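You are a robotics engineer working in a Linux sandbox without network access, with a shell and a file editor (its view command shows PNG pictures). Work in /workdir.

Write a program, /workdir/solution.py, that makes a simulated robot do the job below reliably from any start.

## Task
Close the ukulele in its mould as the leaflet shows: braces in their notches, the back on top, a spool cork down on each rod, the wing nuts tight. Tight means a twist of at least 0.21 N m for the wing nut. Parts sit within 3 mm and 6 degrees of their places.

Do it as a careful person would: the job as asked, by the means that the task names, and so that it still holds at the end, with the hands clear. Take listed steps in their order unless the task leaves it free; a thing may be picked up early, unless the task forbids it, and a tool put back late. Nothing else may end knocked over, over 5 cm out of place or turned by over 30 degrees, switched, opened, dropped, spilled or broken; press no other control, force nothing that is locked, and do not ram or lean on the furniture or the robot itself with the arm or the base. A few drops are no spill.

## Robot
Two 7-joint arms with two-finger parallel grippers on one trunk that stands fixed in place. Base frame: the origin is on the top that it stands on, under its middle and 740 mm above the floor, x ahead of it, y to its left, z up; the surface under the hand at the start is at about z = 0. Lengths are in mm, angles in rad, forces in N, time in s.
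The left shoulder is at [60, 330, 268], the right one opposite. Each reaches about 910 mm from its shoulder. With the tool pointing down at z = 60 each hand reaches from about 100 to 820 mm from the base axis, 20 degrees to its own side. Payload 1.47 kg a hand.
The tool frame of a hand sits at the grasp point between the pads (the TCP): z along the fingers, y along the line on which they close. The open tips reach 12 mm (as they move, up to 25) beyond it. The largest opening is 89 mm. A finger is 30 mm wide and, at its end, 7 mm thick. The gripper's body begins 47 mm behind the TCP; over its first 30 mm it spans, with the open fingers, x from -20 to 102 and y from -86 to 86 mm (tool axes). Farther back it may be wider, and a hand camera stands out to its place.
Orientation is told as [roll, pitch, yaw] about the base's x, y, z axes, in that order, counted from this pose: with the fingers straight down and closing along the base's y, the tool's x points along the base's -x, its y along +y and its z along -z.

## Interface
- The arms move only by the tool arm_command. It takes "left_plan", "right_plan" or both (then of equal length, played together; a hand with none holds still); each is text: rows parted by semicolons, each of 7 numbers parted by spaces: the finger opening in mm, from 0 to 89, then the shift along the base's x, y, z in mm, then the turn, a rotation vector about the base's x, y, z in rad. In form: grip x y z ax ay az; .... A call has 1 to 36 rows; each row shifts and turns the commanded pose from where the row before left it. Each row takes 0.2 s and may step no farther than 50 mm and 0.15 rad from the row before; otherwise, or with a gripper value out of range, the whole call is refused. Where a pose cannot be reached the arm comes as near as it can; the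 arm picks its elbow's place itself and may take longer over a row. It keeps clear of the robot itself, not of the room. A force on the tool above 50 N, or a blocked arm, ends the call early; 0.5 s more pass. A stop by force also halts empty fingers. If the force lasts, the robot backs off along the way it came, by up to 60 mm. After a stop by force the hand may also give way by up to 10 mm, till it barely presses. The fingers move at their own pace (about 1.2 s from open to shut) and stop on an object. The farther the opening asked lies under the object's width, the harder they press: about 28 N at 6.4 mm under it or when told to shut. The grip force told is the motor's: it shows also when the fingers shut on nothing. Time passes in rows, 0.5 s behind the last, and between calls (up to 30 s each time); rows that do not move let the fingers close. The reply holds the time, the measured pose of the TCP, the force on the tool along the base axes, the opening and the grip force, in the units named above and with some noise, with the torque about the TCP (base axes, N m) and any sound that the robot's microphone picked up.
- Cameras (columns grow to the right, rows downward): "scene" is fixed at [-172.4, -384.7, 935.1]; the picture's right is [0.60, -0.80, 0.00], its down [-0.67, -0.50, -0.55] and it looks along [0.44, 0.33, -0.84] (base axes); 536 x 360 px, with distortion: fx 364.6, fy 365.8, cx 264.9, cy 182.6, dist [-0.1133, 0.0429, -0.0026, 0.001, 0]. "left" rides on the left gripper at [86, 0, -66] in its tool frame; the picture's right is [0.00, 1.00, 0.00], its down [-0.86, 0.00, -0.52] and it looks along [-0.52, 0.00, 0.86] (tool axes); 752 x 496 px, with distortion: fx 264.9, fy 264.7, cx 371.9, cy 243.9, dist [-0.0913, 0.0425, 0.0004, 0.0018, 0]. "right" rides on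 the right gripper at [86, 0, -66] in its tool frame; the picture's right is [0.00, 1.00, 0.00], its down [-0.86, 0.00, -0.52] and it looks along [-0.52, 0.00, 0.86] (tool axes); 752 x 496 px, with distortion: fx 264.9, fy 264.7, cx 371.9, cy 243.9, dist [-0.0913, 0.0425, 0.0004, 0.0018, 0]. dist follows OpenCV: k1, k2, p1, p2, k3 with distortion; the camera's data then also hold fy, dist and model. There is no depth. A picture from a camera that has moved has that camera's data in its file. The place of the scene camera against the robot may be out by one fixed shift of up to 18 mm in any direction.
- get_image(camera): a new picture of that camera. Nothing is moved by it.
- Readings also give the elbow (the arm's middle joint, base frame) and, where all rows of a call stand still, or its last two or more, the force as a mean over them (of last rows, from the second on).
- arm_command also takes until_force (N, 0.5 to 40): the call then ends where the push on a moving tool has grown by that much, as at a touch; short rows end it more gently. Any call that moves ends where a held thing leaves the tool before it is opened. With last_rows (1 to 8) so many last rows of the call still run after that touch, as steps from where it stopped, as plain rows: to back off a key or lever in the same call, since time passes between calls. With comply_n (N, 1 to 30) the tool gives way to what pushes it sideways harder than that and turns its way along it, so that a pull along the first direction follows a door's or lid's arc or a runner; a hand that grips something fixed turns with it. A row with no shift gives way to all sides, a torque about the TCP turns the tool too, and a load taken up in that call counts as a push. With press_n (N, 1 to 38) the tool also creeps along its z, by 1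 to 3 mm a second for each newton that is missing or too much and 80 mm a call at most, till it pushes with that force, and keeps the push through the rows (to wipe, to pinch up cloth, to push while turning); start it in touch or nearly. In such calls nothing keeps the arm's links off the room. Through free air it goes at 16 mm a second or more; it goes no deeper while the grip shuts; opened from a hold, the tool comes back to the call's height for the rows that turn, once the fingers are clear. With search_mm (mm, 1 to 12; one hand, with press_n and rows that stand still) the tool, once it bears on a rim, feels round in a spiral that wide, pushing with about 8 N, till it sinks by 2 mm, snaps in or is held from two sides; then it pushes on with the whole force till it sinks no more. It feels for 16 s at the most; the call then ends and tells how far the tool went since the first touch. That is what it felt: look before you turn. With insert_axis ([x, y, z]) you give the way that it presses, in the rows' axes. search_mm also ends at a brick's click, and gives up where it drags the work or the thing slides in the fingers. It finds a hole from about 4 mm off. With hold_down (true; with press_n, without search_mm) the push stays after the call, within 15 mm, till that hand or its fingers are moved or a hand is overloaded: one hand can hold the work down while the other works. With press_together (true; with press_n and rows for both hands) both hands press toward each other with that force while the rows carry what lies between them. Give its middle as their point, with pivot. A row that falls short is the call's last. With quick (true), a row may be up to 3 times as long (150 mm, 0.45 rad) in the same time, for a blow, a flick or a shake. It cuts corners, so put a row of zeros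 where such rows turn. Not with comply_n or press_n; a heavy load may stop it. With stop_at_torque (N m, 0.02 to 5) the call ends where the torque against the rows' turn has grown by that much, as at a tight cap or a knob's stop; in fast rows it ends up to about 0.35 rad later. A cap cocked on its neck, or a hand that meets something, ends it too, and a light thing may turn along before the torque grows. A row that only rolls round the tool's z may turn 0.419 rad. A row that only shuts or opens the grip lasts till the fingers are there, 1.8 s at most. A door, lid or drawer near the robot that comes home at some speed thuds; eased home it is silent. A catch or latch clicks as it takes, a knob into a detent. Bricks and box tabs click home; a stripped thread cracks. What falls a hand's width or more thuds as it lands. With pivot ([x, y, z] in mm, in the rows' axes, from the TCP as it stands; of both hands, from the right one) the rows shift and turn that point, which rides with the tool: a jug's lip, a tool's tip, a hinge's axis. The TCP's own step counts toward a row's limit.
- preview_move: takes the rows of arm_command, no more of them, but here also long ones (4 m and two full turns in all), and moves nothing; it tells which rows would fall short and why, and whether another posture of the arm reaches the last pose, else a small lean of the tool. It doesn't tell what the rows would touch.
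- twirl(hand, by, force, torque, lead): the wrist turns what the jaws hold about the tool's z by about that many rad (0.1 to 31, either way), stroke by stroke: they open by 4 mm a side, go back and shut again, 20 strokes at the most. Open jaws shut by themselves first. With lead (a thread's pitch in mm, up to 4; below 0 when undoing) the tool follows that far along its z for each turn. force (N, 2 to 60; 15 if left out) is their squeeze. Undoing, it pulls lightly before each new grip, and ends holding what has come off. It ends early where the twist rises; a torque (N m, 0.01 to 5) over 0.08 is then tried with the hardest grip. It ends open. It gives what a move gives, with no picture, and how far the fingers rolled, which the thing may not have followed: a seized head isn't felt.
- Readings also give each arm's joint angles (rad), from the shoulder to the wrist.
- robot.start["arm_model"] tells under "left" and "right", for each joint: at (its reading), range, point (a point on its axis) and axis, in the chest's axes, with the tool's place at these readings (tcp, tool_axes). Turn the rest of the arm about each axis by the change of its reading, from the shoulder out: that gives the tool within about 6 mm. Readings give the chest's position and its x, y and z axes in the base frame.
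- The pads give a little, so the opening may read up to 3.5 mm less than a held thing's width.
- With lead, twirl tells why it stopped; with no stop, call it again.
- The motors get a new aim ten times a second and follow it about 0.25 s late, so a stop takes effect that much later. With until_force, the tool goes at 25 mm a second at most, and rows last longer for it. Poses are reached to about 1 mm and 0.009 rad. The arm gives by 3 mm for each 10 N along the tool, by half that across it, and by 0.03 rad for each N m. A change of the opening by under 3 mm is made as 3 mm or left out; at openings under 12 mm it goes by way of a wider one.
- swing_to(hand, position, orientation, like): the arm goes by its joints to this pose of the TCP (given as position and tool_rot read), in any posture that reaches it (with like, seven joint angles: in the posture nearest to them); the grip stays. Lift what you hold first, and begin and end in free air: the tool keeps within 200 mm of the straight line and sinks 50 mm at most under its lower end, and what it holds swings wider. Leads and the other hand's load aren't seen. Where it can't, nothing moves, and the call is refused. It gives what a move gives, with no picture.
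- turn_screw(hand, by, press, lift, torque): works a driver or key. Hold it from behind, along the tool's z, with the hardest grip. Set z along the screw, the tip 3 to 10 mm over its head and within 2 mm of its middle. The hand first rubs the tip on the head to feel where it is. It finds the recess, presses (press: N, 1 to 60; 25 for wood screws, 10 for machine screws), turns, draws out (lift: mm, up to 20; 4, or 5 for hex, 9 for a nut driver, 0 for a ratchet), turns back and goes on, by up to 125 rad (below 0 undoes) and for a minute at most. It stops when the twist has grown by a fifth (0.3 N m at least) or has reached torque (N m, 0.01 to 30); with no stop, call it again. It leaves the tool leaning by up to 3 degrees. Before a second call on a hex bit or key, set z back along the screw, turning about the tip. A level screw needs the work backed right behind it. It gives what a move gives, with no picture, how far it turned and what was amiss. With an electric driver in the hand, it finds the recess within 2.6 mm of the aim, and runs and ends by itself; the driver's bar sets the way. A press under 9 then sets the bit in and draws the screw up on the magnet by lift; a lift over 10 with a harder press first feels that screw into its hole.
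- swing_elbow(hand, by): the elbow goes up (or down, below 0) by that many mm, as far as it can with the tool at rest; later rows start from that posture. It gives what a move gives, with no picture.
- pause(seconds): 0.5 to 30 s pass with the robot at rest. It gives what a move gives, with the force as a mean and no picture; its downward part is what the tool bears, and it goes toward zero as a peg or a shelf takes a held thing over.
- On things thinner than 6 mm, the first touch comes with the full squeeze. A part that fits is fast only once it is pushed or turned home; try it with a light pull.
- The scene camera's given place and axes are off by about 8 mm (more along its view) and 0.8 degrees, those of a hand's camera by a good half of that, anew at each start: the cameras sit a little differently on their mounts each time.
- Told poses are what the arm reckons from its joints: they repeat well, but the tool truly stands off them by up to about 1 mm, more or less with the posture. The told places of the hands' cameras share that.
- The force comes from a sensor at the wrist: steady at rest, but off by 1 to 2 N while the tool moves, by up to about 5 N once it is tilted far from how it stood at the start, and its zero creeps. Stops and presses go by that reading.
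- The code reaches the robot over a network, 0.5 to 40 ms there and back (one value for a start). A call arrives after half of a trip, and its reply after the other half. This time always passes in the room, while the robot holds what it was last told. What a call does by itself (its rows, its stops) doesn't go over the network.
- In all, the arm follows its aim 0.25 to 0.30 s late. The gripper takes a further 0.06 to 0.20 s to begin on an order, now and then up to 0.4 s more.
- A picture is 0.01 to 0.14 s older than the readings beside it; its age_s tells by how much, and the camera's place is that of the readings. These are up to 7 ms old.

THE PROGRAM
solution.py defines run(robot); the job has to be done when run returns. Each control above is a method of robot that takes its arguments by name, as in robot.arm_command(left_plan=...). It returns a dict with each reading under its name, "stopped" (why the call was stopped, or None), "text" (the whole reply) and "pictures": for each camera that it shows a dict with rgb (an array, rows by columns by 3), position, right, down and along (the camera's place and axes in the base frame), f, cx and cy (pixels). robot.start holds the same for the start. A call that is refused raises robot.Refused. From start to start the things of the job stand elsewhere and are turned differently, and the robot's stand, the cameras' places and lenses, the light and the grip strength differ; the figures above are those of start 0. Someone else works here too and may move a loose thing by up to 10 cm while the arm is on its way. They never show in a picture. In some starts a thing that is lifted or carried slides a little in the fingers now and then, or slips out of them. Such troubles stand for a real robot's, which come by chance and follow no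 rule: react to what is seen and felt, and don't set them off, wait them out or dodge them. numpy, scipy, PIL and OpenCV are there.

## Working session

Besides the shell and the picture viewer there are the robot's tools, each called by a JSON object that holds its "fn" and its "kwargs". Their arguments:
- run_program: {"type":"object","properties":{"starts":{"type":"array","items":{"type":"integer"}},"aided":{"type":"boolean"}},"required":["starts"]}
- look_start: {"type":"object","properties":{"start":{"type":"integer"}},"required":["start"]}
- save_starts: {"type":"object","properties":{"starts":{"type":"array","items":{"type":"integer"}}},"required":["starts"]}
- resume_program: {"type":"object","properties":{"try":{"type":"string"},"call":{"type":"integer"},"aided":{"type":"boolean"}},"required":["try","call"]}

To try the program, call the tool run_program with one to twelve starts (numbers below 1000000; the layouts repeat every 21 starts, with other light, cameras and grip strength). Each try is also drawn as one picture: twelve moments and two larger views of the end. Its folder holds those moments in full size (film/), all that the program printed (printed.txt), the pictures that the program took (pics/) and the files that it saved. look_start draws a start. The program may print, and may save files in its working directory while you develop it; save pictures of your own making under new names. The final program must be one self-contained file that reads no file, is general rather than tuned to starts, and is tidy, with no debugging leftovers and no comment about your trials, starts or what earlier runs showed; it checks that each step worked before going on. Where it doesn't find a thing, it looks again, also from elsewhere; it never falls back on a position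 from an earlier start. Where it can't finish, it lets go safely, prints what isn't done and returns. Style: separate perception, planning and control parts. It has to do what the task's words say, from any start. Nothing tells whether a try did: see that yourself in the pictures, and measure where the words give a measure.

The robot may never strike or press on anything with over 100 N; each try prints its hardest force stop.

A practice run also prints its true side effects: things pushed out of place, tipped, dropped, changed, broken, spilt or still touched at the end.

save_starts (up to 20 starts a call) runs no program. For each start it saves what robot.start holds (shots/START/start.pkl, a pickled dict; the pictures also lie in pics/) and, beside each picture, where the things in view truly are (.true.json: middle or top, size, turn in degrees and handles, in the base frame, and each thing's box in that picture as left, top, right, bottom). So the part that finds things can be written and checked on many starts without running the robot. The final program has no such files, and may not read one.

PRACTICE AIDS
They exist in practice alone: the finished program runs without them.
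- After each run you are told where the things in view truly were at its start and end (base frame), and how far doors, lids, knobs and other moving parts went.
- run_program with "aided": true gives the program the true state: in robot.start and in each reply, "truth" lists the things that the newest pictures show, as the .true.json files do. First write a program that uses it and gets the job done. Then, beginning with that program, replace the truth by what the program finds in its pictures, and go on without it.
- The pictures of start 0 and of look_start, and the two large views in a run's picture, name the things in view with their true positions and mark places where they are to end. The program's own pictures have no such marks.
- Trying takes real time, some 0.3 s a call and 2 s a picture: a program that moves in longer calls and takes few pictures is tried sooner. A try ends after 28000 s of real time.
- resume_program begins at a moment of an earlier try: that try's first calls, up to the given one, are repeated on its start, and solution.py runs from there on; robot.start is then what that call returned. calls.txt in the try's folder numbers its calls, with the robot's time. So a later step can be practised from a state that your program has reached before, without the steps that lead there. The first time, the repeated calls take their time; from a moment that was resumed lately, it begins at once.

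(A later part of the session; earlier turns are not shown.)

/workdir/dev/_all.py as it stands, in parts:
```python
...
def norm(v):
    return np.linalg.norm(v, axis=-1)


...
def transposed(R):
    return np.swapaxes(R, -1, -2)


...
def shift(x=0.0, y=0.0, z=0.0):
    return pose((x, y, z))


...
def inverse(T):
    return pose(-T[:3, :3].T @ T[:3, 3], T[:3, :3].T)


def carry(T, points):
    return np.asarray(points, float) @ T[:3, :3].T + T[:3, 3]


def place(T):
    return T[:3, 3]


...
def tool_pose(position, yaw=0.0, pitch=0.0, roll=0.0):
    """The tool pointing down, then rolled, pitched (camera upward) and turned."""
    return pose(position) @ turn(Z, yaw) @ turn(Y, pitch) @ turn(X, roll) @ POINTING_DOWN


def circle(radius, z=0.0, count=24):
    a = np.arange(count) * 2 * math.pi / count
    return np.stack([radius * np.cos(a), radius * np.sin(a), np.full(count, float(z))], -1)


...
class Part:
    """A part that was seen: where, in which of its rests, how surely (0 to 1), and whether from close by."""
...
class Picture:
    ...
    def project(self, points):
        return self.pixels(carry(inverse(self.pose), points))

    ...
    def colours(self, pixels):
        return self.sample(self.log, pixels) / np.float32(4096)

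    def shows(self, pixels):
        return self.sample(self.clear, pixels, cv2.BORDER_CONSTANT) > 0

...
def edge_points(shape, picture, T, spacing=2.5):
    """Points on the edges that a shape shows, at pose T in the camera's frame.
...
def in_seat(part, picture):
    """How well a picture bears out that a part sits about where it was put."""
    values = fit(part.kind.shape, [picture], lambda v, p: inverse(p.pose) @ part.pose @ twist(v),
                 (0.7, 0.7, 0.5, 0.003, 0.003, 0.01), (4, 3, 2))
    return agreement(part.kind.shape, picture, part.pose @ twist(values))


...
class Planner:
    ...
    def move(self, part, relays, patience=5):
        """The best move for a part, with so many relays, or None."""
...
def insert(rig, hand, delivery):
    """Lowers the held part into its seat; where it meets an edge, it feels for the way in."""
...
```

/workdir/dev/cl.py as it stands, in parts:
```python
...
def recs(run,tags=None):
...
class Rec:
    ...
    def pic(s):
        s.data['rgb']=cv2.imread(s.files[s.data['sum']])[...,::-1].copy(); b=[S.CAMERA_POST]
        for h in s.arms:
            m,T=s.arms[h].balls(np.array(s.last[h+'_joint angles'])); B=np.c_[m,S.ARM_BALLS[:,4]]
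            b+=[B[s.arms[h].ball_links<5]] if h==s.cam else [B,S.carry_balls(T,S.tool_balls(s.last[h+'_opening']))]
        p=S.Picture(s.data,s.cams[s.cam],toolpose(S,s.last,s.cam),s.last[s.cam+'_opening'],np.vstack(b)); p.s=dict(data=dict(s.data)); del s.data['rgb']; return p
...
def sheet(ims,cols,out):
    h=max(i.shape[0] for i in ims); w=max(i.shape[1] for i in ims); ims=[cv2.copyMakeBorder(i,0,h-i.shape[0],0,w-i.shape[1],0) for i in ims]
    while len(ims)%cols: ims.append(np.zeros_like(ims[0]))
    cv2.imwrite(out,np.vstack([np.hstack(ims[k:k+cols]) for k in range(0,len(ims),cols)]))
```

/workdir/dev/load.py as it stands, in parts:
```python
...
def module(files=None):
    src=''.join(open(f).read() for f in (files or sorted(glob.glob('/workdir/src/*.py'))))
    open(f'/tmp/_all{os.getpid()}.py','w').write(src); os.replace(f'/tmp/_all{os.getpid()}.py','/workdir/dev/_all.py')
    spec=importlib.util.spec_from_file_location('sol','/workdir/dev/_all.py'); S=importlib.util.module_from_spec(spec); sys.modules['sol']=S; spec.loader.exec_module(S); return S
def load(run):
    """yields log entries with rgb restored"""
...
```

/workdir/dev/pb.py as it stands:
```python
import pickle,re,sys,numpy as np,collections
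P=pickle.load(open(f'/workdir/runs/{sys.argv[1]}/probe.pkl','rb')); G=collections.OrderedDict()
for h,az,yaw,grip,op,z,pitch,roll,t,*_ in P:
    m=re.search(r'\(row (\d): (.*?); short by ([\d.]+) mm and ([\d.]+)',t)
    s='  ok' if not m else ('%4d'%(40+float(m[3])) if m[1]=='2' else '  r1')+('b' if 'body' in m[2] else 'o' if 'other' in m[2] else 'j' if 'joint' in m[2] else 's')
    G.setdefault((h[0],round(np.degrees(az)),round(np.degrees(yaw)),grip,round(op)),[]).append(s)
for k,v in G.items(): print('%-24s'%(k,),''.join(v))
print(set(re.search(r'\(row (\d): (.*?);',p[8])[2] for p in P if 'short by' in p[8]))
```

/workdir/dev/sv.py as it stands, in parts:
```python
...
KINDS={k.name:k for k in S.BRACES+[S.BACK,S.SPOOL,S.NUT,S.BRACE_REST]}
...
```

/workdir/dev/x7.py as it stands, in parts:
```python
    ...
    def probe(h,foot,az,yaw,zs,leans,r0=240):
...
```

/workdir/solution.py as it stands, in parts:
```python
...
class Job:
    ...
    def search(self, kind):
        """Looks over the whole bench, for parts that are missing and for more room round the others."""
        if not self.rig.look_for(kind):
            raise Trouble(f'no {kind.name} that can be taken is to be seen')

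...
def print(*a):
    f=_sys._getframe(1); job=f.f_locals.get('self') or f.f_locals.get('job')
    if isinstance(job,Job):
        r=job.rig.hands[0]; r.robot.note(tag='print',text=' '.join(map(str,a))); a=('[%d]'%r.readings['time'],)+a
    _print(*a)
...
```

```bash
cd /workdir && cat dev/pf2.py | head -30; ls runs/022_start48 runs/023_start48; python3 dev/pb.py 022_start48 | tail -30; python3 dev/pb.py 023_start48 | tail -50
```

```text
import sys,re; sys.path.insert(0,'dev')
from load import *
from scipy.optimize import least_squares
S=module(); D=[]
for run in ('022_start48','023_start48'):
  for h,az,yaw,grip,op,z,pitch,roll,t,*_ in pickle.load(open(f'/workdir/runs/{run}/probe.pkl','rb')):
    m=re.search(r'\(row (\d): (.*?); short by ([\d.]+) mm and ([\d.]+)',t)
    if run[:3]=='023' and grip==0: continue
    if m and m[1]=='2' and 'body' in m[2] and float(m[4])<0.01 and -25<z<75:
        r=40+float(m[3]); T=S.tool_pose(r*np.array((np.cos(az),np.sin(az),0))+(0,0,z),az+yaw,pitch,roll)
        if h=='left' or r<150 and S.norm((S.place(T)-200*T[:3,2])[:2])>190: D.append((T,h[0],np.degrees(az),np.degrees(yaw),z,pitch,roll,r))
Ts=np.array([d[0] for d in D]); print(len(D))
def pts(tool): return tool[:,:3]@S.transposed(Ts[:,:3,:3])+Ts[:,None,:3,3]
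def cyl(P,cx,r,h):
    d=S.norm(P[...,:2]-(cx,0))-r; u=P[...,2]-h
    return np.hypot(np.maximum(d,0),np.maximum(u,0))+np.minimum(np.maximum(d,u),0)
def gaps(tool,v):
    P=pts(tool); return np.minimum(cyl(P,v[0],v[1],v[2]),cyl(P,v[3],v[4],260))-tool[:,3]
tool=S.OPEN_TOOL
f=least_squares(lambda v:gaps(tool,v).min(1),(19,63,85,19,50),loss='soft_l1'); G=gaps(tool,f.x); g=G.min(1); print(f.x,np.percentile(g,[0,10,25,50,75,90,100]))
import collections
B=collections.defaultdict(list)
for d,x,i in zip(D,g,G.argmin(1)): b=tool[i].copy(); b[1]=abs(b[1]); B[tuple(b.round())].append(x)
for k,v in B.items(): print(np.array(k),len(v),np.percentile(v,[0,50,100]))
print('---- free fit')
t0=np.array([(12,48,9,4),(12,0,22,4),(0,74,-55,12),(0,24,-80,33),(0,18,-110,38),(-44,6,-92,17),(-44,6,-112,17),(87,8,-73,20),(96,8,-82,20),(0,54,-38,17)],float)
def mk(v):
    t=v[5:].reshape(-1,4); t=np.vstack([t,t[:2]*(-1,1,1,1)]); return np.vstack([t,t*(1,-1,1,1)]),v[:5]
rng=np.random.default_rng(0); best=None; v00=np.r_[19,63,85,19,52,t0.ravel()]
for k in range(10):
runs/022_start48:
calls.txt
film
film.png
log.pkl
pics
printed.txt
probe.pkl
solution.py

runs/023_start48:
calls.txt
film
film.png
log.pkl
pics
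printed.txt
probe.pkl
solution.py
('l', 45, 0, 47, 47)      176b 146b 208b 116b 244o  94b 176b 147b 197b 117o 248o 106b 176o 145o 194o 123o 220o  94o 176b 171b 176b 162b
('l', 45, 45, 47, 47)     136b 121b 157o 109b 183o 107b 123b 120b 151o 117b 175o 118b 120o 112o 156o 114o 176o 107b 117b 162b 109b 193b
('l', 45, 90, 47, 47)     153b 149b 153b 143b 153b 136b 140b 136b 140b 131b 139b 125b 138o 136b 139b 132b 139b 125b 132b 193o 118b 248o
('l', 45, 135, 47, 47)    125b 147o 112b 161o 110b 167b 116o 145o 116b 165o 118b 171o 118o 154o 105o 168o 106b 160o 117b 157o 113b 172o
('l', 45, 180, 47, 47)    123b 191o  96b 244o  92b  r1o 124b 179o  99b 248o 103b  r1o 124o 165o  94o 220o  91b  r1o 120b 123b 117b 121b
('l', 45, 225, 47, 47)    118b 157o 105b 189o 105b 215s 116o 151o 113b 179o 116b 213s 117o 146o 101o 164o 105b 219s 146o 109b  r1b 107b
('l', 45, 270, 47, 47)    153b 153b 149b 153b 143b 173s 140b 140b 138b 140b 131b  r1o 138b 140b 138b 139b 132b  r1o 191o 132b 249o 120b
('l', 45, 315, 47, 47)    131b 117b 146o 110b 156o 112b 120b 117b 145o 118b 156o 120b 121o 112o 145o 107b 151o 107b 156o 118b 190o 113b
('l', 90, 315, 0, 0)      138b 106b 206o
('l', 90, 315, 47, 0)     138b 106b 206o
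('r', 0, 0, 47, 47)       213b 194b  r1b 135b  r1b  95b 178b  r1b 202b 149b  r1b 116b  r1b 108b 172b 257b
('r', 0, 45, 47, 47)      198b 147j 216j 116b 235b 116b 117b  r1b 172j 134j 227j 124b 249b 125b 121b  r1j
('r', 0, 90, 47, 47)      183j 161j 171b 158b 157b 150b 125b  r1b 160j 145b 148j 146b 147b 146b 125b  r1j
('r', 0, 135, 47, 47)     183j 224b 117j 225j 114b 216j 117b 231b 161j 215j 135j 249j 124b 246j 120b 246j
('r', 0, 180, 47, 47)     182b 190b 103j  r1b  94b  r1j 117b 121b 159j 248j 116j  r1j 106b  r1j 117b 135j
('r', 0, 225, 47, 47)     183b 215j 117j 227j 114b 252b 225j 117b 160j 215j 135j 246b 124b 245j 253b 121b
('r', 0, 270, 47, 47)     182b 161j 161j 154b 160b 150b  r1j 125b 159j 145j 145b 146j 146b 139b  r1j 125b
('r', 0, 315, 47, 47)     183b 121b 223b 114b 224j 116b 231b 117b 159j 134b 215j 124b 249j 125b 244j 120b
('r', 60, 0, 47, 47)      193b 145b 228b 114b  r1b  89b 174b 164b 175b 147b 252b 117b  r1b 103b 168b 164b
('r', 60, 45, 47, 47)     199b 146j 215j 106b 227j 102b 103b  r1b 170j 122j 227b 113b 248b 114b 106b  r1j
('r', 60, 90, 47, 47)     183b 161j 161j 139b 154b 259b 116b  r1b 159j 135j 145j 132b 146b 149b 116b  r1j
('r', 60, 135, 47, 47)    182j 223b 117j 224j 106b 216j 109b 231b 160j 215j 113b 249j 114b 248j 114b 245j
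('r', 60, 180, 47, 47)    183j 227b 105b  r1b  88b  r1j 112b 120b 160j 249j 117b  r1j 101b  r1j 111b 117b
('r', 60, 225, 47, 47)    183b 215j 117j 227j 102b 257b 224j 105b 159j 215j 109b 244b 113b 246j 249j 106b
('r', 60, 270, 47, 47)    182b 161j 161j 155b 139b 147b  r1b 116b 159j 147j 134j 146b 132b 134b  r1j 116b
('r', 60, 315, 47, 47)    183b 117j 223b 107b 225j 107b 231b 109b 160j 114b 215j 114b 253b 116b 244j 114b
{'joint 2, 4 at its end (1 is at the shoulder)', 'the arm is stretched', 'joint 4, 7 at its end (1 is at the shoulder)', "the arm would meet the robot's body", 'the arm would meet the other arm', 'joint 4 at its end (1 is at the shoulder)'}
('l', -20, 0, -330, 47)    r1s  r1s  r1s  r1s  r1s  r1s  r1s  r1s  r1s  r1s  r1s  r1s
('l', 0, 0, -330, 47)     128b 123b 144b 174b 194b 194b 194b 194b 189b 182b 182b 182b  r1o  r1s  r1o  r1s  r1o  r1s  r1o  r1s  r1o  r1s  r1o  r1s  r1o  r1s  r1o  r1s
('l', 20, 0, -330, 47)    122b 122b 143b 173b 193b 193b 193b 193b 188b 181b 181b 181b  81b  ok  81b  55b 104b 109b 110b 109b 110b 109b 110b 106b  98b 100b  98b  96b
('l', 45, 0, -330, 47)    117b 117b 137b 168b 188b 188b 188b 188b 183b 177b 177b 177b  76b  ok  76b  51b 100b 106b 106b 106b 106b 106b 106b 102b  94b  97b  94b  92b
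('l', 70, 0, -330, 47)    110b 110b 130b 162b 181b 181b 181b 181b 177b 171b 171b 171b
('l', 90, 0, -330, 47)    104b 104b 123b 156b 175b 175b 175b 175b 174b 174b 174b 174b
('l', 0, 45, -330, 47)    135b 133b 129b 161b  r1o 135b 133b 119b 155b  r1o 135b 125b 119b 151b  r1o 123o 121b 124b 151b  r1o 123o 121b 124b 146b  r1o 123b 119b 114b 133o  r1o
('l', 0, 90, -330, 47)    156b 156b 156b  r1o  r1o 158b 158b 158b  r1o  r1o 158b 158b 158b  r1o  r1o 151b 151b 151b  r1o  r1o 146b 146b 146b  r1o  r1o 146b 146b 146b 194o  r1o
('l', 0, 135, -330, 47)   130b  r1s  r1o  r1s  r1o 130o  r1s  r1o  r1s  r1o 129o  r1s  r1o  r1s  r1o 125o  r1s  r1o  r1o  r1o 124o  r1o  r1o  r1o  r1o 118b  r1o  r1o  r1o  r1o
('l', 0, 160, -330, 47)   143b  r1o  r1o  r1o  r1o 143b  r1o  r1o  r1o  r1o 131b  r1o  r1o  r1o  r1o 131b  r1o  r1o  r1o  r1o 131b  r1o  r1o  r1o  r1o 121o  r1o  r1o  r1o  r1o
('l', 0, 180, -330, 47)   140b  r1o  r1o  r1o  r1o 140b  r1o  r1o  r1o  r1o 129b  r1o  r1o  r1o  r1o 129b  r1o  r1o  r1o  r1o 129b  r1o  r1o  r1o  r1o 120o  r1o  r1o  r1o  r1o
('l', 0, 200, -330, 47)   143b 119b  93b 114b  r1o 143b 110b  84b 106b  r1o 131b 108b 104b 103b  r1o 131b  r1o  r1o 113b  r1o 131b  r1o  r1o 115b  r1o 121o  r1o  r1o  r1o  r1o
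('l', 0, 225, -330, 47)   130b 121b 109b 135b  r1o 130o 119b 106b 135b  r1o 128o 116b 115b 124b  r1o 128o 119b 123b 124b  r1o 125o 120b 123b 124b  r1o 116b 119b 114b 118o  r1o
('l', 0, 270, -330, 47)   156b 156b 156b  r1o  r1o 158b 158b 158b  r1o  r1o 158b 158b 158b  r1o  r1o 150b 150b 150b  r1o  r1o 146b 146b 146b  r1o  r1o 146b 146b 146b 198o  r1o
('l', 0, 315, -330, 47)   134b  r1s  r1o  r1s  r1o 134b  r1s  r1o  r1s  r1o 134b  r1s  r1o  r1s  r1o 128o  r1s  r1o  r1o  r1o 125o  r1o  r1o  r1o  r1o 121b  r1o  r1o  r1o  r1o
('l', 0, 0, 0, 47)        121b 162b 142b 121b 110b 101b  90b
('l', 45, 0, 0, 47)       121b 162b 142b 122b 116b 106b  94b
('l', 90, 0, 0, 47)        r1b  r1b  r1b  r1b  r1b  r1b  r1b
('r', 20, 0, 330, 47)      r1o  r1o  r1o  r1o  r1o  r1o
('r', 0, 0, 330, 47)      125b 177b 194b 194b  r1o  r1o
('r', -45, 0, 330, 47)    118b 171b 189b 189b 178o 178o
('r', -90, 0, 330, 47)    104b 159b 177b  r1o  r1o  r1o
{"the arm would meet the robot's body", 'the arm would meet the other arm', 'the arm is stretched'}
```

```bash
cd /workdir && python3 - <<'E'
import pickle,re,numpy as np
for run in ('022_start48','023_start48'):
  P=pickle.load(open(f'runs/{run}/probe.pkl','rb')); out=[]
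  for h,az,yaw,grip,op,z,pitch,roll,t,*_ in P:
    m=re.search(r'\(row (\d): (.*?); short by ([\d.]+) mm and ([\d.]+)',t)
    if h=='left' and round(np.degrees(az)) in (45,) and round(np.degrees(yaw)) in (0,180):
        out.append('y%d z%d p%.2f r%.1f:%s'%(np.degrees(yaw),z,pitch,roll,'ok' if not m else ('%d'%(40+float(m[3])) if m[1]=='2' else 'r1')+m[2][-4:]))
  print(run,' | '.join(out))
E
ls dev/*.py | tr '\n' ' '; grep -n "preview" -B12 -A6 runs/023_start48/solution.py | tail -60
```

```text
022_start48 y0 z26 p0.00 r0.0:176body | y0 z26 p0.30 r0.0:146body | y0 z26 p-0.30 r0.0:208body | y0 z26 p0.55 r0.0:116body | y0 z26 p-0.55 r0.0:244 arm | y0 z26 p0.80 r0.0:94body | y0 z70 p0.00 r0.0:176body | y0 z70 p0.30 r0.0:147body | y0 z70 p-0.30 r0.0:197body | y0 z70 p0.55 r0.0:117 arm | y0 z70 p-0.55 r0.0:248 arm | y0 z70 p0.80 r0.0:106body | y0 z120 p0.00 r0.0:176 arm | y0 z120 p0.30 r0.0:145 arm | y0 z120 p-0.30 r0.0:194 arm | y0 z120 p0.55 r0.0:123 arm | y0 z120 p-0.55 r0.0:220 arm | y0 z120 p0.80 r0.0:94 arm | y0 z26 p0.00 r0.3:176body | y0 z26 p0.00 r-0.3:171body | y0 z26 p0.00 r0.6:176body | y0 z26 p0.00 r-0.6:162body | y180 z26 p0.00 r0.0:123body | y180 z26 p0.30 r0.0:191 arm | y180 z26 p-0.30 r0.0:96body | y180 z26 p0.55 r0.0:244 arm | y180 z26 p-0.55 r0.0:92body | y180 z26 p0.80 r0.0:r1 arm | y180 z70 p0.00 r0.0:124body | y180 z70 p0.30 r0.0:179 arm | y180 z70 p-0.30 r0.0:99body | y180 z70 p0.55 r0.0:248 arm | y180 z70 p-0.55 r0.0:103body | y180 z70 p0.80 r0.0:r1 arm | y180 z120 p0.00 r0.0:124 arm | y180 z120 p0.30 r0.0:165 arm | y180 z120 p-0.30 r0.0:94 arm | y180 z120 p0.55 r0.0:220 arm | y180 z120 p-0.55 r0.0:91body | y180 z120 p0.80 r0.0:r1 arm | y180 z26 p0.00 r0.3:120body | y180 z26 p0.00 r-0.3:123body | y180 z26 p0.00 r0.6:117body | y180 z26 p0.00 r-0.6:121body
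023_start48 y0 z-110 p0.00 r0.0:117body | y0 z-95 p0.00 r0.0:117body | y0 z-80 p0.00 r0.0:137body | y0 z-65 p0.00 r0.0:168body | y0 z-50 p0.00 r0.0:188body | y0 z-35 p0.00 r0.0:188body | y0 z-20 p0.00 r0.0:188body | y0 z-5 p0.00 r0.0:188body | y0 z10 p0.00 r0.0:183body | y0 z25 p0.00 r0.0:177body | y0 z40 p0.00 r0.0:177body | y0 z55 p0.00 r0.0:177body | y0 z-10 p0.90 r0.0:76body | y0 z-10 p1.30 r0.0:ok | y0 z10 p0.90 r0.0:76body | y0 z10 p1.30 r0.0:51body | y0 z30 p0.90 r0.0:100body | y0 z30 p1.30 r0.0:106body | y0 z50 p0.90 r0.0:106body | y0 z50 p1.30 r0.0:106body | y0 z70 p0.90 r0.0:106body | y0 z70 p1.30 r0.0:106body | y0 z90 p0.90 r0.0:106body | y0 z90 p1.30 r0.0:102body | y0 z110 p0.90 r0.0:94body | y0 z110 p1.30 r0.0:97body | y0 z140 p0.90 r0.0:94body | y0 z140 p1.30 r0.0:92body | y0 z-80 p0.00 r0.0:121body | y0 z-40 p0.00 r0.0:162body | y0 z0 p0.00 r0.0:142body | y0 z40 p0.00 r0.0:122body | y0 z80 p0.00 r0.0:116body | y0 z120 p0.00 r0.0:106body | y0 z160 p0.00 r0.0:94body
dev/_all.py dev/_res.py dev/am.py dev/am2.py dev/bz.py dev/c1.py dev/c2.py dev/c3.py dev/c4.py dev/c5.py dev/cl.py dev/d1.py dev/d2.py dev/dry.py dev/e1.py dev/e2.py dev/e3.py dev/e4.py dev/e5.py dev/e6.py dev/ed.py dev/f1.py dev/f2.py dev/f3.py dev/fake.py dev/fake2.py dev/fs.py dev/fs2.py dev/fs3.py dev/g1.py dev/gr.py dev/gs.py dev/h1.py dev/hm.py dev/kin.py dev/lg.py dev/lib0.py dev/lib1.py dev/load.py dev/m1.py dev/m2.py dev/mkres.py dev/mont.py dev/mv.py dev/n1.py dev/o2.py dev/o3.py dev/o4.py dev/ortho.py dev/p1.py dev/p1n.py dev/p2.py dev/p3.py dev/p4.py dev/p5.py dev/p6.py dev/pb.py dev/pf.py dev/pf2.py dev/pf3.py dev/rd.py dev/rec.py dev/rs.py dev/see.py dev/sfm.py dev/sl.py dev/sph.py dev/sph2.py dev/sv.py dev/sw.py dev/t1.py dev/tr.py dev/tru.py dev/x1.py dev/x2.py dev/x3.py dev/x4.py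 dev/x5.py dev/x6.py dev/x7.py dev/x8.py dev/y1.py 2439-    for h in rig.hands: h.withdraw(80*Z); h.set_grip(47)
2440-    def goto(h,T):
2441-        q,c=rig.lone_mover(h).postures([T],tool_balls(47),margin=10)
2442-        if not len(c): _print('no posture'); return False
2443-        try: rig.go(h,q[0]); return True
2444-        except Trouble as e: _print(e); return False
2445-    def probe(h,foot,az,yaw,zs,leans,r0=240):
2446-        u=carry(turn(Z,az),X)
2447-        for z in zs:
2448-            for pitch,roll in leans:
2449-                T=tool_pose(foot+r0*u+z*Z,az+yaw,pitch,roll); a,b=difference(h.told_pose,T)
2450-                plan='; '.join(' '.join('%.4f'%v for v in (47,*r)) for r in (np.r_[a,b],np.r_[-(r0-40)*u,0,0,0]))
2451:                try: t=robot._r.preview_move(**{h.name+'_plan':plan})['text']
2452-                except robot.Refused as e: t='REF '+str(e)
2453-                out.append((h.name,az,yaw,int(foot[1]),h.opening,z,pitch,roll,t,R.joints,Lh.joints))
2454-    foot=np.array((60,-330,0.))
2455-    goto(R,tool_pose(foot+(100,-330,420),math.pi/2))
2456-    goto(Lh,tool_pose((300,-120,370),0.6))
2457-    for az in np.radians((-20,0,20,45,70,90)): probe(Lh,foot,az,0,range(-110,60,15),[(0,0)],215)
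```

```bash
cd /workdir && export OMP_NUM_THREADS=1 && cat > dev/pf4.py <<'E'
import sys,re; sys.path.insert(0,'dev')
from load import *
from scipy.optimize import least_squares
S=module(); D=[]
for run in ('022_start48','023_start48'):
  for h,az,yaw,grip,op,z,pitch,roll,t,*_ in pickle.load(open(f'/workdir/runs/{run}/probe.pkl','rb')):
    m=re.search(r'\(row (\d): (.*?); short by ([\d.]+) mm and ([\d.]+)',t)
    if run[:3]=='023' and grip==0: continue
    if m and m[1]=='2' and 'body' in m[2] and float(m[4])<0.01 and z<145:
        r=40+float(m[3]); T=S.tool_pose(r*np.array((np.cos(az),np.sin(az),0))+(0,0,z),az+yaw,pitch,roll)
        if h=='left' or r<150 and S.norm((S.place(T)-200*T[:3,2])[:2])>190: D.append((T,h[0],np.degrees(az),np.degrees(yaw),z,pitch,roll,r))
Ts=np.array([d[0] for d in D]); print(len(D))
def pts(tool): return tool[:,:3]@S.transposed(Ts[:,:3,:3])+Ts[:,None,:3,3]
def cyl(P,cx,r,lo,hi):
    d=S.norm(P[...,:2]-(cx,0))-r; u=np.maximum(P[...,2]-hi,lo-P[...,2])
    return np.hypot(np.maximum(d,0),np.maximum(u,0))+np.minimum(np.maximum(d,u),0)
def gaps(tool,v):
    P=pts(tool); return np.minimum(cyl(P,v[0],v[1],v[5],v[2]),cyl(P,v[3],v[4],v[2],260))-tool[:,3]
np.set_printoptions(precision=1,suppress=True,linewidth=200)
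for name,tool in (('open',S.OPEN_TOOL),('swept',S.SWEPT_TOOL)):
  for lo in (-10,10,25):
    f=least_squares(lambda v:gaps(tool,v).min(1),(19,63,85,19,50,lo),loss='soft_l1'); G=gaps(tool,f.x); g=G.min(1); print(name,f.x,np.percentile(g,[0,10,25,50,75,90,100]),round(f.cost))
import collections
B=collections.defaultdict(list)
for d,x,i in zip(D,g,G.argmin(1)): b=tool[i].copy(); b[1]=abs(b[1]); B[tuple(b.round())].append(x)
for k,v in B.items(): print(np.array(k),len(v),np.percentile(v,[0,50,100]))
for d,x in zip(D,g):
    if abs(x)>8: print(d[1],np.array(d[2:]),round(x,1),end=' | ')
E
python3 dev/pf4.py
```

```text
372
open [18.2 61.  83.5 11.6 51.2 37.5] [-14.2  -9.8  -4.3  -0.1   3.9  13.4  28.7] 1989
open [18.2 60.3 87.9 11.8 50.9 37.1] [-13.6  -9.7  -4.2   0.    3.9  13.1  28.8] 1984
open [18.2 61.  83.4 11.6 51.2 37.5] [-14.2  -9.8  -4.3  -0.1   3.8  13.4  28.7] 1989
swept [17.2 60.9 85.7  9.9 52.  31.4] [-11.1  -7.   -3.4  -0.1   3.6   6.1  18.6] 1193
swept [16.4 62.7 85.3 12.9 50.  39.4] [-10.1  -7.   -3.2  -0.2   3.3   5.6  18.7] 1168
swept [16.8 62.6 84.2 10.4 51.8 39.6] [-10.4  -7.   -3.2  -0.3   3.3   6.   18.6] 1167
[ 87.   8. -73.  20.] 29 [-7.6 -0.7  6.6]
[ 96.   8. -82.  20.] 73 [-8.2 -1.  14.2]
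[15.  7. 24.  0.] 19 [3.3 4.2 8.2]
[11. 44.  4.  4.] 4 [-1.7  2.   5.1]
[15. 47. 15.  0.] 25 [-4.8  0.2  5.4]
[  0.  77. -55.  12.] 69 [-10.4  -7.   18.6]
[  0.  50. -35.  17.] 5 [-2.6  0.4  5.7]
[  0.  64. -45.  12.] 8 [-1.3 -0.9 -0.6]
[-5. 47. 15.  0.] 6 [-0.4 -0.3 13.4]
[-11.  46.  -8.   6.] 12 [-4.1 -0.3 10.8]
[-15.  47.  15.   0.] 26 [-4.8 -0.3  7.6]
[-11.  44.   4.   4.] 4 [-1.7 -0.7 10.2]
[-44.   6. -92.  17.] 29 [-0.1  5.2 13.7]
[-11.   6.   1.   6.] 3 [4.6 6.2 6.3]
[-15.   7.  24.   0.] 6 [3.2 5.2 6.4]
[-15.  38. -57.  14.] 10 [-2.4  0.9  3.3]
[11. 46. -8.  6.] 12 [-3.5  1.3  4.2]
[11.  6.  1.  6.] 1 [4.3 4.3 4.3]
[15.  0. 24.  0.] 1 [0.8 0.8 0.8]
[-15.   0.  24.   0.] 1 [1.2 1.2 1.2]
[ 5. 47. 15.  0.] 2 [-0.4 -0.3 -0.3]
[   0.    8. -140.   41.] 10 [0.8 2.4 8.9]
[  58.    0. -108.   16.] 5 [-3.6 -3.1 -2.5]
[  0.  10. -26.  17.] 2 [5.7 5.7 5.7]
[11.  4. 13.  4.] 2 [8.  8.1 8.2]
[ 5.  7. 24.  0.] 2 [5.1 5.1 5.1]
[-5.  7. 24.  0.] 1 [7.8 7.8 7.8]
[   0.   18. -110.   38.] 2 [3.9 4.9 5.9]
[-15.  13. -57.  14.] 1 [5. 5. 5.]
[-15.  40.  15.   0.] 2 [8.3 8.3 8.4]
l [ 45.  90.  26.   0.   0. 153.] -9.4 | l [ 45.   90.   26.    0.3   0.  149. ] -8.2 | l [ 45.   90.   26.   -0.3   0.  153. ] -10.3 | l [ 45.   90.   26.   -0.6   0.  153. ] -8.3 | l [ 45.   90.  120.   -0.3   0.  139. ] -8.5 | l [ 45.  180.   26.    0.    0.6 117. ] 13.7 | l [ 45. 270.  26.   0.   0. 153.] -9.4 | l [ 45.  270.   26.    0.3   0.  153. ] -10.3 | l [ 45.  270.   26.   -0.3   0.  149. ] -8.2 | l [ 45.  270.   26.    0.6   0.  153. ] -8.3 | l [ 45. 270. 120.   0.   0. 138.] -9.7 | l [ 90. 315.  26.   0.   0. 138.] 17.1 | l [ 90. 315.  26.   0.   0. 138.] 17.1 | r [  0.    0.   26.    0.6   0.  135. ] 14.2 | r [ 60.   90.   70.    0.8   0.  149. ] 18.6 | r [ 60.  270.   26.    0.8   0.  147. ] -8.2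 | l [   0.    0. -110.    0.    0.  128.] 8.9 | l [ 20.    0.  140.    0.9   0.   98. ] 8.2 | l [ 45.    0.   30.    0.9   0.  100. ] 8.2 | l [  0.   45.  -20.    0.2   0.  133. ] -8.2 | l [  0.  90.   0.   0.   0. 158.] -10.4 | l [  0.  90.   0.   0.   0. 158.] -10.4 | l [  0.  90.   0.   0.   0. 158.] -10.4 | l [  0.  90.  26.   0.   0. 158.] -10.4 | l [  0.  90.  26.   0.   0. 158.] -10.4 | l [  0.  90.  26.   0.   0. 158.] -10.4 | l [  0. 160.  26.   0.   0. 131.] 9.0 | l [  0. 160.  48.   0.   0. 131.] 9.0 | l [  0. 160.  70.   0.   0. 131.] 9.0 | l [  0. 200.  26.   0.   0. 131.] 9.0 | l [  0.  200.   26.   -0.3   0.  108. ] 10.8 | l [  0.  200.   26.   -0.6   0.  104. ] 10.2 | l [  0. 200.  48.   0.   0. 131.] 9.0 | l [  0.  200.   48.   -0.4   0.1 113. ] 8.4 | l [  0. 200.  70.   0.   0. 131.] 9.0 | l [  0.  200.   70.   -0.4   0.1 115. ] 8.3 | l [  0.  225.  110.   -0.2   0.  119. ] 13.4 | l [  0. 270.   0.   0.   0. 158.] -10.4 | l [  0. 270.   0.  -0.   0. 158.] -10.4 | l [  0. 270.   0.  -0.   0. 158.] -10.4 | l [  0. 270.  26.   0.   0. 158.] -10.4 | l [  0. 270.  26.  -0.   0. 158.] -10.4 | l [  0. 270.  26.  -0.   0. 158.] -10.4 | 
```

```bash
cd /workdir && export OMP_NUM_THREADS=1 OPENBLAS_NUM_THREADS=1 && cat dev/cl.py && ls -d runs/01[5-9]* runs/024* | tr '\n' ' '
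```

```text
"""close-up records of a run: recs(run) -> list of dicts with picture, note, truth"""
import sys; sys.path.insert(0,'dev')
from sv import *
def part_of(t): return t and S.Part(KINDS[t[0]],t[1],t[2],t[3])
def recs(run,tags=None):
    d='/workdir/runs/'+run; L=pickle.load(open(d+'/log.pkl','rb'))
    cache=d+'/sums.pkl'
    if os.path.exists(cache): files=pickle.load(open(cache,'rb'))
    else:
        files={int(cv2.imread(f).sum()):f for f in glob.glob(d+'/pics/*.png')}; pickle.dump(files,open(cache,'wb'))
    snaps=[l[1]['snap'] for l in L if l[0]=='note' and l[1].get('tag')=='snap']; st=snaps[0]['start']
    cams={h:camera_of(S,v) for h,v in snaps[0]['hands'].items()}
    arms={h:S.Arm(st['arm_model'][h],S.pose((0,0,268)),h=='left') for h in cams}
    last={}; note=None; snap=None; move=None; out=[]
    for i,(name,kw,r,t) in enumerate(L):
        if name=='note':
            if kw['tag']=='snap': snap=kw['snap']
            elif kw['tag']=='move': move=kw
            elif kw['tag']!='print': note=kw
            continue
        last.update({k:v for k,v in r.items() if k not in('pictures','truth')})
        if name=='get_image' and note and (tags is None or note['tag'] in tags):
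            out.append(Rec(i=i,L=L,cam=kw['camera'],data=r['pictures'][kw['camera']],note=note,last=dict(last),truth=r.get('truth'),snap=snap,move=move,files=files,cams=cams,arms=arms,run=run))
    return out
def recal(run,R):
    """gives the records a calibration by the present code"""
    f=f'/workdir/runs/{run}/cal.pkl'
    if not os.path.exists(f):
        V=[r for r in recs(run,['view']) if r.snap is None]; out={}
        for h in('left','right'):
            c=V[0].cams[h]; c.mount=S.CAMERA_IN_TOOL.copy(); c.frame=np.eye(4); m=S.calibrate(c,[r.pic() for r in V if r.cam==h],R[-1].snap['mould']); out[h]=c.mount,m
        pickle.dump(out,open(f,'wb'))
    out=pickle.load(open(f,'rb'))
    for r in R: r.cams[r.cam].mount=out[r.cam][0]; r.cams[r.cam].frame=S.shift(z=-out[r.cam][1][2,3]); r.mould=r.cams[r.cam].frame@out[r.cam][1]; r.pose=r.cams[r.cam].frame@toolpose(S,r.last,r.cam)
    print(run,{h:(S.place(m).round(2).tolist(),round(S.heading(m),4)) for h,(c,m) in out.items()}); return R
class Rec:
    def __init__(s,**k): s.__dict__.update(k); s.held=part_of(s.note['held']); s.part=part_of(s.note['part']); s.pose=s.note['pose']; s.goal=s.note['goal']; s.tag=s.note['tag']; s.t=s.last['time']
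    def pic(s):
        s.data['rgb']=cv2.imread(s.files[s.data['sum']])[...,::-1].copy(); b=[S.CAMERA_POST]
        for h in s.arms:
            m,T=s.arms[h].balls(np.array(s.last[h+'_joint angles'])); B=np.c_[m,S.ARM_BALLS[:,4]]
            b+=[B[s.arms[h].ball_links<5]] if h==s.cam else [B,S.carry_balls(T,S.tool_balls(s.last[h+'_opening']))]
        p=S.Picture(s.data,s.cams[s.cam],toolpose(S,s.last,s.cam),s.last[s.cam+'_opening'],np.vstack(b)); p.s=dict(data=dict(s.data)); del s.data['rgb']; return p
    def after(s,pred):
        for name,kw,r,t in s.L[s.i+1:]:
            if name=='note' and kw['tag']=='snap': return
            if pred(name,kw,r): yield name,kw,r
def sheet(ims,cols,out):
    h=max(i.shape[0] for i in ims); w=max(i.shape[1] for i in ims); ims=[cv2.copyMakeBorder(i,0,h-i.shape[0],0,w-i.shape[1],0) for i in ims]
    while len(ims)%cols: ims.append(np.zeros_like(ims[0]))
    cv2.imwrite(out,np.vstack([np.hstack(ims[k:k+cols]) for k in range(0,len(ims),cols)]))
runs/015_start24 runs/015_start25 runs/015_start35 runs/015_start42 runs/016_start35 runs/017_start43 runs/017_start44 runs/017_start45 runs/017_start46 runs/017_start47 runs/017_start48 runs/017_start49 runs/017_start50 runs/017_start51 runs/017_start52 runs/018_start53 runs/018_start54 runs/018_start55 runs/018_start57 runs/018_start58 runs/018_start59 runs/019_start56 runs/019_start60 runs/019_start61 runs/019_start64 runs/019_start74 runs/019_start75 runs/019_start76 runs/019_start78 runs/019_start79 runs/019_start80 runs/024_start38 runs/024_start41 runs/024_start42 runs/024_start48 runs/024_start56 runs/024_start60 runs/024_start64 
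```

```bash
cd /workdir && export OMP_NUM_THREADS=1 OPENBLAS_NUM_THREADS=1 && cat > dev/is1.py <<'E'
import sys; sys.path.insert(0,'dev')
from cl import *
ims=[]
for run in sys.argv[1:]:
    try: R=recs(run,['insert'])
    except Exception as e: continue
    s=run[4:]+' '
    for r in R:
        k=[k for k in KINDS.values() if r.move and r.move['what'].startswith(k.name)]
        if not k or r.goal is None: continue
        k=k[0]; p=r.pic(); part=S.Part(k,r.goal); v=S.in_seat(part,p)
        alt=[S.in_seat(S.Part(k,r.goal@S.shift(0,y,0)),p) for y in (-16,16)]
        s+='%s %.2f(%.2f) '%(k.name[:1],v,max(alt))
        if run=='024_start41' or len(ims)<3 and k in S.BRACES:
            im=p.rgb[...,::-1].copy()
            for q in S.edge_points(k.shape,p,S.inverse(p.pose)@r.goal)[1][::3]: cv2.circle(im,tuple(int(x) for x in q),1,(0,0,255),-1)
            ims.append(im[60:400,150:600])
    print(s,flush=True)
sheet(ims[:6],3,'v/is1.png')
E
python3 dev/is1.py 024_start41 019_start60 019_start61 019_start64 019_start74 019_start75 019_start76 019_start78 019_start79 019_start80 017_start43 017_start44 017_start45 017_start46 017_start47 017_start49 017_start50 017_start51 017_start52
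```

```text
start41 s 0.38(0.16) 
start60 m 0.54(0.26) s 0.53(0.22) l 0.12(0.20) b 0.86(0.23) 
start61 l 0.49(0.11) s 0.50(0.05) m 0.46(0.16) b 0.78(0.20) 
start64 m 0.50(0.28) s 0.51(0.15) 
start74 l 0.54(0.17) s 0.56(0.15) m 0.58(0.27) b 0.83(0.24) 
start75 l 0.52(0.12) m 0.50(0.20) s 0.51(0.14) b 0.84(0.25) 
start76 s 0.51(0.15) l 0.54(0.20) m 0.49(0.28) b 0.82(0.26) 
start78 m 0.57(0.24) s 0.50(0.19) l 0.55(0.13) b 0.84(0.10) 
start79 m 0.51(0.20) l 0.53(0.21) s 0.47(0.20) b 0.82(0.23) 
start80 s 0.31(0.07) 
start43 s 0.52(0.18) m 0.53(0.29) 
start44 l 0.50(0.12) s 0.50(0.12) m 0.48(0.17) b 0.82(0.20) s 0.62(0.05) s 0.40(0.09) s 0.28(0.12) s 0.66(0.14) s 0.49(0.05) 
start45 l 0.48(0.16) m 0.50(0.27) s 0.52(0.16) b 0.81(0.20) s 0.46(0.19) s 0.58(0.04) s 0.60(0.08) s 0.20(0.06) 
start46 s 0.51(0.09) m 0.52(0.24) 
start47 l 0.53(0.19) s 0.56(0.18) m 0.52(0.24) b 0.81(0.27) s 0.32(0.11) s 0.44(0.13) s 0.61(0.11) s 0.16(0.13) s 0.07(0.16) 
start49 l 0.54(0.12) m 0.55(0.29) s 0.54(0.20) b 0.81(0.22) s 0.46(0.16) s 0.44(0.08) s 0.34(0.18) s 0.23(0.05) s 0.33(0.22) 
start50 s 0.55(0.19) m 0.52(0.28) l 0.54(0.18) b 0.85(0.24) s 0.49(0.07) s 0.39(0.07) s 0.47(0.12) s 0.48(0.11) s 0.31(0.12) 
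start51 m 0.55(0.21) s 0.54(0.19) l 0.53(0.19) b 0.84(0.23) s 0.57(0.06) s 0.47(0.08) s 0.32(0.07) s 0.62(0.15) s 0.33(0.10) 
start52 m 0.47(0.21) l 0.43(0.13) s 0.43(0.13) b 0.79(0.21) s 0.53(0.06) s 0.57(0.05) s 0.16(0.03) s 0.03(0.13) s 0.47(0.04) 
```

View /workdir/v/is1.png

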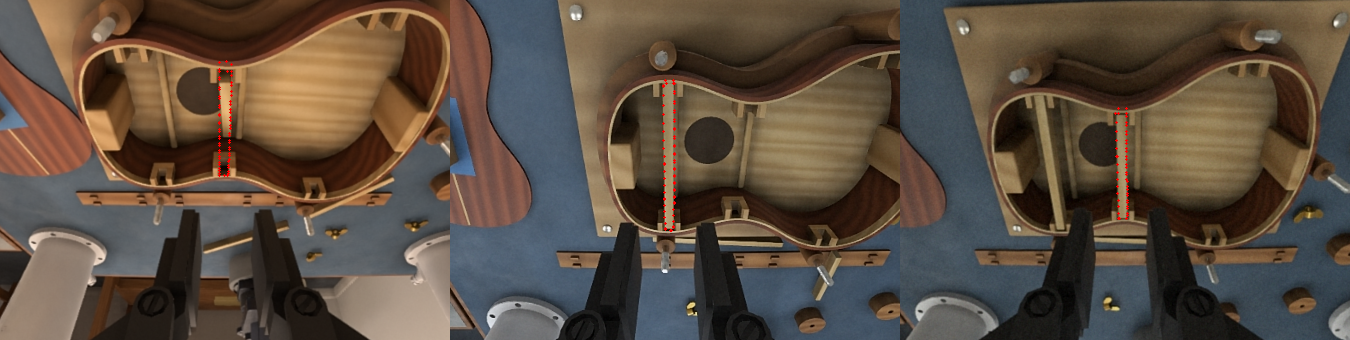

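```bash
cd /workdir && export OMP_NUM_THREADS=1 OPENBLAS_NUM_THREADS=1 && cat > dev/is2.py <<'E'
import sys; sys.path.insert(0,'dev')
from cl import *
ims=[]
def prof(k,p,T):
    run=np.linspace(-1,1,int(k.length/2))*(k.length/2-2)
    px=p.project(S.carry(T,run[:,None]*S.X+6.5*S.Z)); c=p.colours(px); sh=p.shows(px)
    return run,c,sh
for run in sys.argv[1:]:
    try: R=recs(run,['insert'])
    except Exception as e: continue
    s=run[4:]+' '
    for r in R:
        k=[k for k in S.BRACES if r.move and r.move['what'].startswith(k.name)]
        if not k or r.goal is None: continue
        k=k[0]; p=r.pic(); u,c,sh=prof(k,p,r.goal); g=c[:,1]; m=np.median(g[sh]); d=np.where(sh,g-m,np.nan)
        oth=[(j,y) for j,y in zip(S.BRACES,(-59.7,74.6,21.6))]
        s+='%s med%.2f ends %.2f %.2f min %.2f hid%d | '%(k.name[:1],m,np.nanmean(d[:4]),np.nanmean(d[-4:]),np.nanmin(d),(~sh).sum())
        if np.nanmin(d)<-0.3 or (~sh).sum()>3:
            im=p.rgb[...,::-1].copy()
            for q in S.edge_points(k.shape,p,S.inverse(p.pose)@r.goal)[1][::4]: cv2.circle(im,tuple(int(x) for x in q),1,(0,0,255),-1)
            cv2.putText(im,run,(160,80),0,0.5,(255,255,255)); ims.append(im[60:400,150:600])
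    print(s,flush=True)
sheet(ims[:6],3,'v/is1.png')
E
python3 -W ignore dev/is2.py 024_start41 019_start60 019_start61 019_start64 019_start74 019_start75 019_start76 019_start78 019_start79 019_start80 017_start43 017_start44 017_start45 017_start46 017_start47 017_start49 017_start50 017_start51 017_start52
```

```text
start41 s med-0.17 ends 0.15 -0.82 min -1.60 hid0 | 
start60 m med0.55 ends -0.02 -0.24 min -0.88 hid0 | s med0.54 ends -0.11 -0.07 min -0.15 hid0 | l med0.22 ends 0.06 -0.53 min -1.67 hid0 | 
start61 l med0.59 ends -0.18 -0.11 min -0.63 hid0 | s med0.54 ends -0.21 0.00 min -0.30 hid0 | m med0.51 ends -0.11 -0.02 min -0.13 hid0 | 
start64 m med0.54 ends 0.07 -0.15 min -0.43 hid0 | s med0.57 ends -0.03 0.05 min -0.04 hid0 | 
start74 l med0.51 ends -0.16 0.01 min -0.54 hid0 | s med0.54 ends -0.13 -0.00 min -0.15 hid0 | m med0.45 ends -0.09 0.05 min -0.37 hid0 | 
start75 l med0.55 ends -0.07 -0.02 min -0.28 hid0 | m med0.51 ends -0.25 0.01 min -0.73 hid0 | s med0.44 ends -0.13 -0.03 min -0.32 hid0 | 
start76 s med0.57 ends -0.08 -0.13 min -0.20 hid0 | l med0.48 ends 0.07 -0.05 min -0.14 hid0 | m med0.53 ends 0.03 -0.00 min -0.18 hid0 | 
start78 m med0.47 ends -0.02 -0.01 min -0.24 hid0 | s med0.62 ends 0.03 -0.16 min -0.24 hid0 | l med0.63 ends 0.11 -0.30 min -0.47 hid0 | 
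start79 m med0.55 ends -0.12 -0.11 min -0.52 hid0 | l med0.60 ends -0.09 0.02 min -0.32 hid0 | s med0.56 ends -0.06 -0.08 min -0.28 hid0 | 
start80 s med0.42 ends -1.47 -0.04 min -1.63 hid0 | 
start43 s med0.56 ends -0.01 0.02 min -0.02 hid0 | m med0.52 ends 0.12 -0.11 min -0.26 hid0 | 
start44 l med0.46 ends -0.26 0.02 min -0.83 hid0 | s med0.61 ends -0.05 0.00 min -0.15 hid0 | m med0.50 ends -0.02 -0.08 min -0.30 hid0 | 
start45 l med0.49 ends 0.15 -0.11 min -0.31 hid0 | m med0.58 ends -0.15 -0.02 min -0.42 hid0 | s med0.58 ends -0.19 -0.05 min -0.31 hid0 | 
start46 s med0.62 ends -0.13 -0.22 min -0.53 hid0 | m med0.50 ends -0.14 0.04 min -0.53 hid0 | 
start47 l med0.42 ends 0.06 -0.22 min -0.24 hid0 | s med0.48 ends -0.16 0.03 min -0.17 hid0 | m med0.48 ends -0.02 -0.07 min -0.35 hid0 | 
start49 l med0.47 ends 0.04 -0.08 min -0.25 hid0 | m med0.51 ends 0.00 0.01 min -0.05 hid0 | s med0.65 ends -0.11 -0.25 min -0.76 hid0 | 
start50 s med0.60 ends 0.01 -0.09 min -0.10 hid0 | m med0.47 ends -0.03 -0.10 min -0.44 hid0 | l med0.54 ends -0.00 0.11 min -0.06 hid0 | 
start51 m med0.49 ends 0.10 -0.02 min -0.07 hid0 | s med0.57 ends -0.11 -0.10 min -0.37 hid0 | l med0.49 ends 0.13 -0.18 min -0.44 hid0 | 
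start52 m med0.57 ends -0.14 -0.06 min -0.38 hid0 | l med0.56 ends -0.13 -0.13 min -0.40 hid0 | s med0.67 ends -0.24 -0.10 min -0.68 hid0 | 
```

View /workdir/v/is1.png

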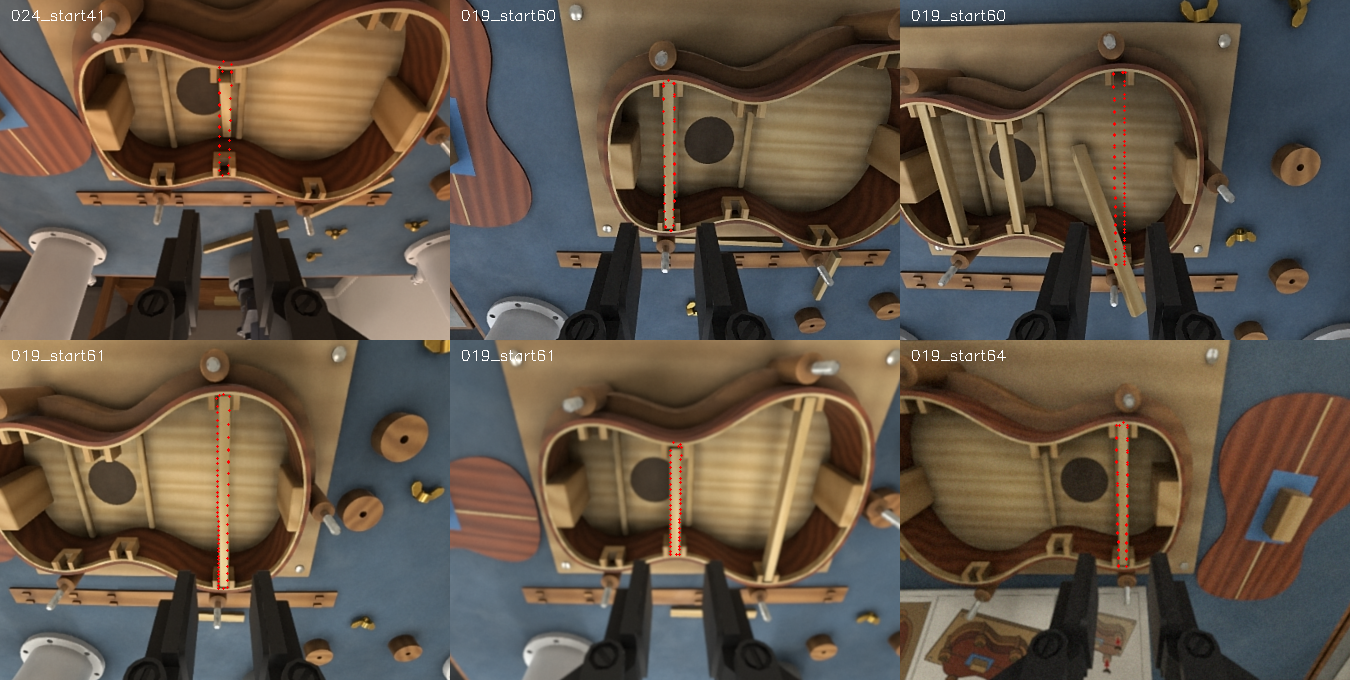

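```bash
cd /workdir && export OMP_NUM_THREADS=1 OPENBLAS_NUM_THREADS=1 && cat dev/lg.py | head -30; python3 dev/lg.py 019_start60 | head -30 | cut -c1-170; python3 dev/lg.py 019_start80 | head -14| cut -c1-170
```

```text
"""lg.py RUN [t0 t1]: calls between two times; without times the moves"""
import sys,pickle,numpy as np,glob
np.set_printoptions(precision=1,suppress=True,linewidth=200)
L=pickle.load(open(glob.glob(f'/workdir/runs/{sys.argv[1]}*')[-1]+'/log.pkl','rb')); t=0; n=0; k=0
rng=[float(v) for v in sys.argv[2:4]]
for name,kw,r,_ in L:
    t=r.get('time',t); n+=name not in('note','start')
    on=rng and rng[0]<=t<=rng[1]
    if name=='note':
        if kw['tag']=='snap': k+=1
        if kw['tag']=='move' and (on or not rng): print('%.0f snap%d %s'%(t,k-1,kw['what']))
        if kw['tag']=='print' and (on or not rng): print('%.0f   !! %s'%(t,kw['text']))
        if on and kw['tag'] not in('snap','move','print'): print('   look',kw['tag'],n+1)
    elif on and name!='get_image' and name!='start':
        if 'refused' in r: print(n,name,'REFUSED',r['refused'][:60]); continue
        h=kw.get('hand') or ('left' if 'left_plan' in kw else 'right'); s=''
        if name=='arm_command':
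            R=np.array([x.split() for x in kw[h+'_plan'].split(';')],float); s='%d g%.0f d%s a%.2f '%(len(R),R[0,0],R[:,1:4].sum(0),R[:,6].sum())+' '.join('%s=%s'%(a[:5],b) for a,b in kw.items() if 'plan' not in a)
        print('%.1f %s %s %s -> %s y%.2f o%.1f F%s Tz%.2f %s'%(t,h[0],name[:3],s,np.array(r[h+'_position']),r[h+'_tool_rot'][2],r[h+'_opening'],np.array(r[h+'_contact_force']),r[h+'_ft_torque'][2],(r['stopped'] or '').split(':')[-1][:60]))
117 snap0 middle brace0 [132 164] r c2.3 seat
172 snap1 short brace0 [174 -84] l c1.6 seat
200 snap2 long brace0 [237  60] r c12.5 drag
226 snap3 long brace0 [239 262] r c1.5 seat
248 snap4 long brace0 [240 127] r c10.0 drag
273 snap5 long brace0 [236 257] r c1.5 seat
283 snap6 long brace0 [242 249] r c1.3 seat
334 snap7 back0 [369 334] l c1.5 seat
394   !! Trying again: the back does not go into its place
409 snap8 back0 [378 310] r c1.9 seat
470 snap9 spool0 [ 78 -90] l c2.3 seat
497 snap10 spool0 [ 109 -193] l c1.0 seat
522 snap11 spool0 [ 213 -217] l c0.8 seat
547 snap12 spool0 [ 518 -240] r c0.6 seat
576 snap13 spool0 [ 353 -188] r c0.9 seat
598 snap14 wing nut1 [ 573 -314] r c7.0 stand
629 snap15 wing nut0 [ 638 -260] r c1.6 seat
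755 snap16 wing nut1 [ 275 -148] r c6.4 stand
780 snap17 wing nut0 [ 558 -280] r c0.7 seat
896   !! Trying again: the fingers missed the hub of the wing nut
962 snap19 wing nut1 [ 491 -163] r c6.7 stand
984 snap20 wing nut0 [ 298 -210] l c1.0 seat
1152 snap21 wing nut1 [102  91] r c9.1 stand
1178 snap22 wing nut0 [428 310] l c1.0 seat
1317 snap23 wing nut1 [472 -85] r c11.8 carry
1328 snap24 wing nut3 [471 -84] r c11.7 carry
1338   !! Trying again: the fingers missed the wing nut
1342 snap25 wing nut3 [471 -84] l c12.6 carry
1425   !! Trying again: no wing nut that can be taken is to be seen
1487   !! Trying again: no wing nut that can be taken is to be seen
106 snap0 short brace0 [143 758] l c0.6 seat
178 snap1 middle brace0 [159 586] l c1.3 seat
214   !! Trying again: the middle brace does not go into its place
223   !! Trying again: the middle brace has slipped out
237 snap2 middle brace0 [108 701] l c1.8 seat
279   !! Trying again: the middle brace does not go into its place
296 snap3 middle brace0 [ 78 664] l c2.4 seat
330   !! Trying again: the middle brace does not go into its place
345 snap4 middle brace0 [ 78 664] l c3.0 seat
380   !! Trying again: the middle brace does not go into its place
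395 snap5 middle brace0 [ 78 664] l c4.0 seat
433   !! Trying again: the middle brace does not go into its place
448 snap6 middle brace0 [ 78 664] l c4.3 seat
482   !! Trying again: the middle brace does not go into its place
```

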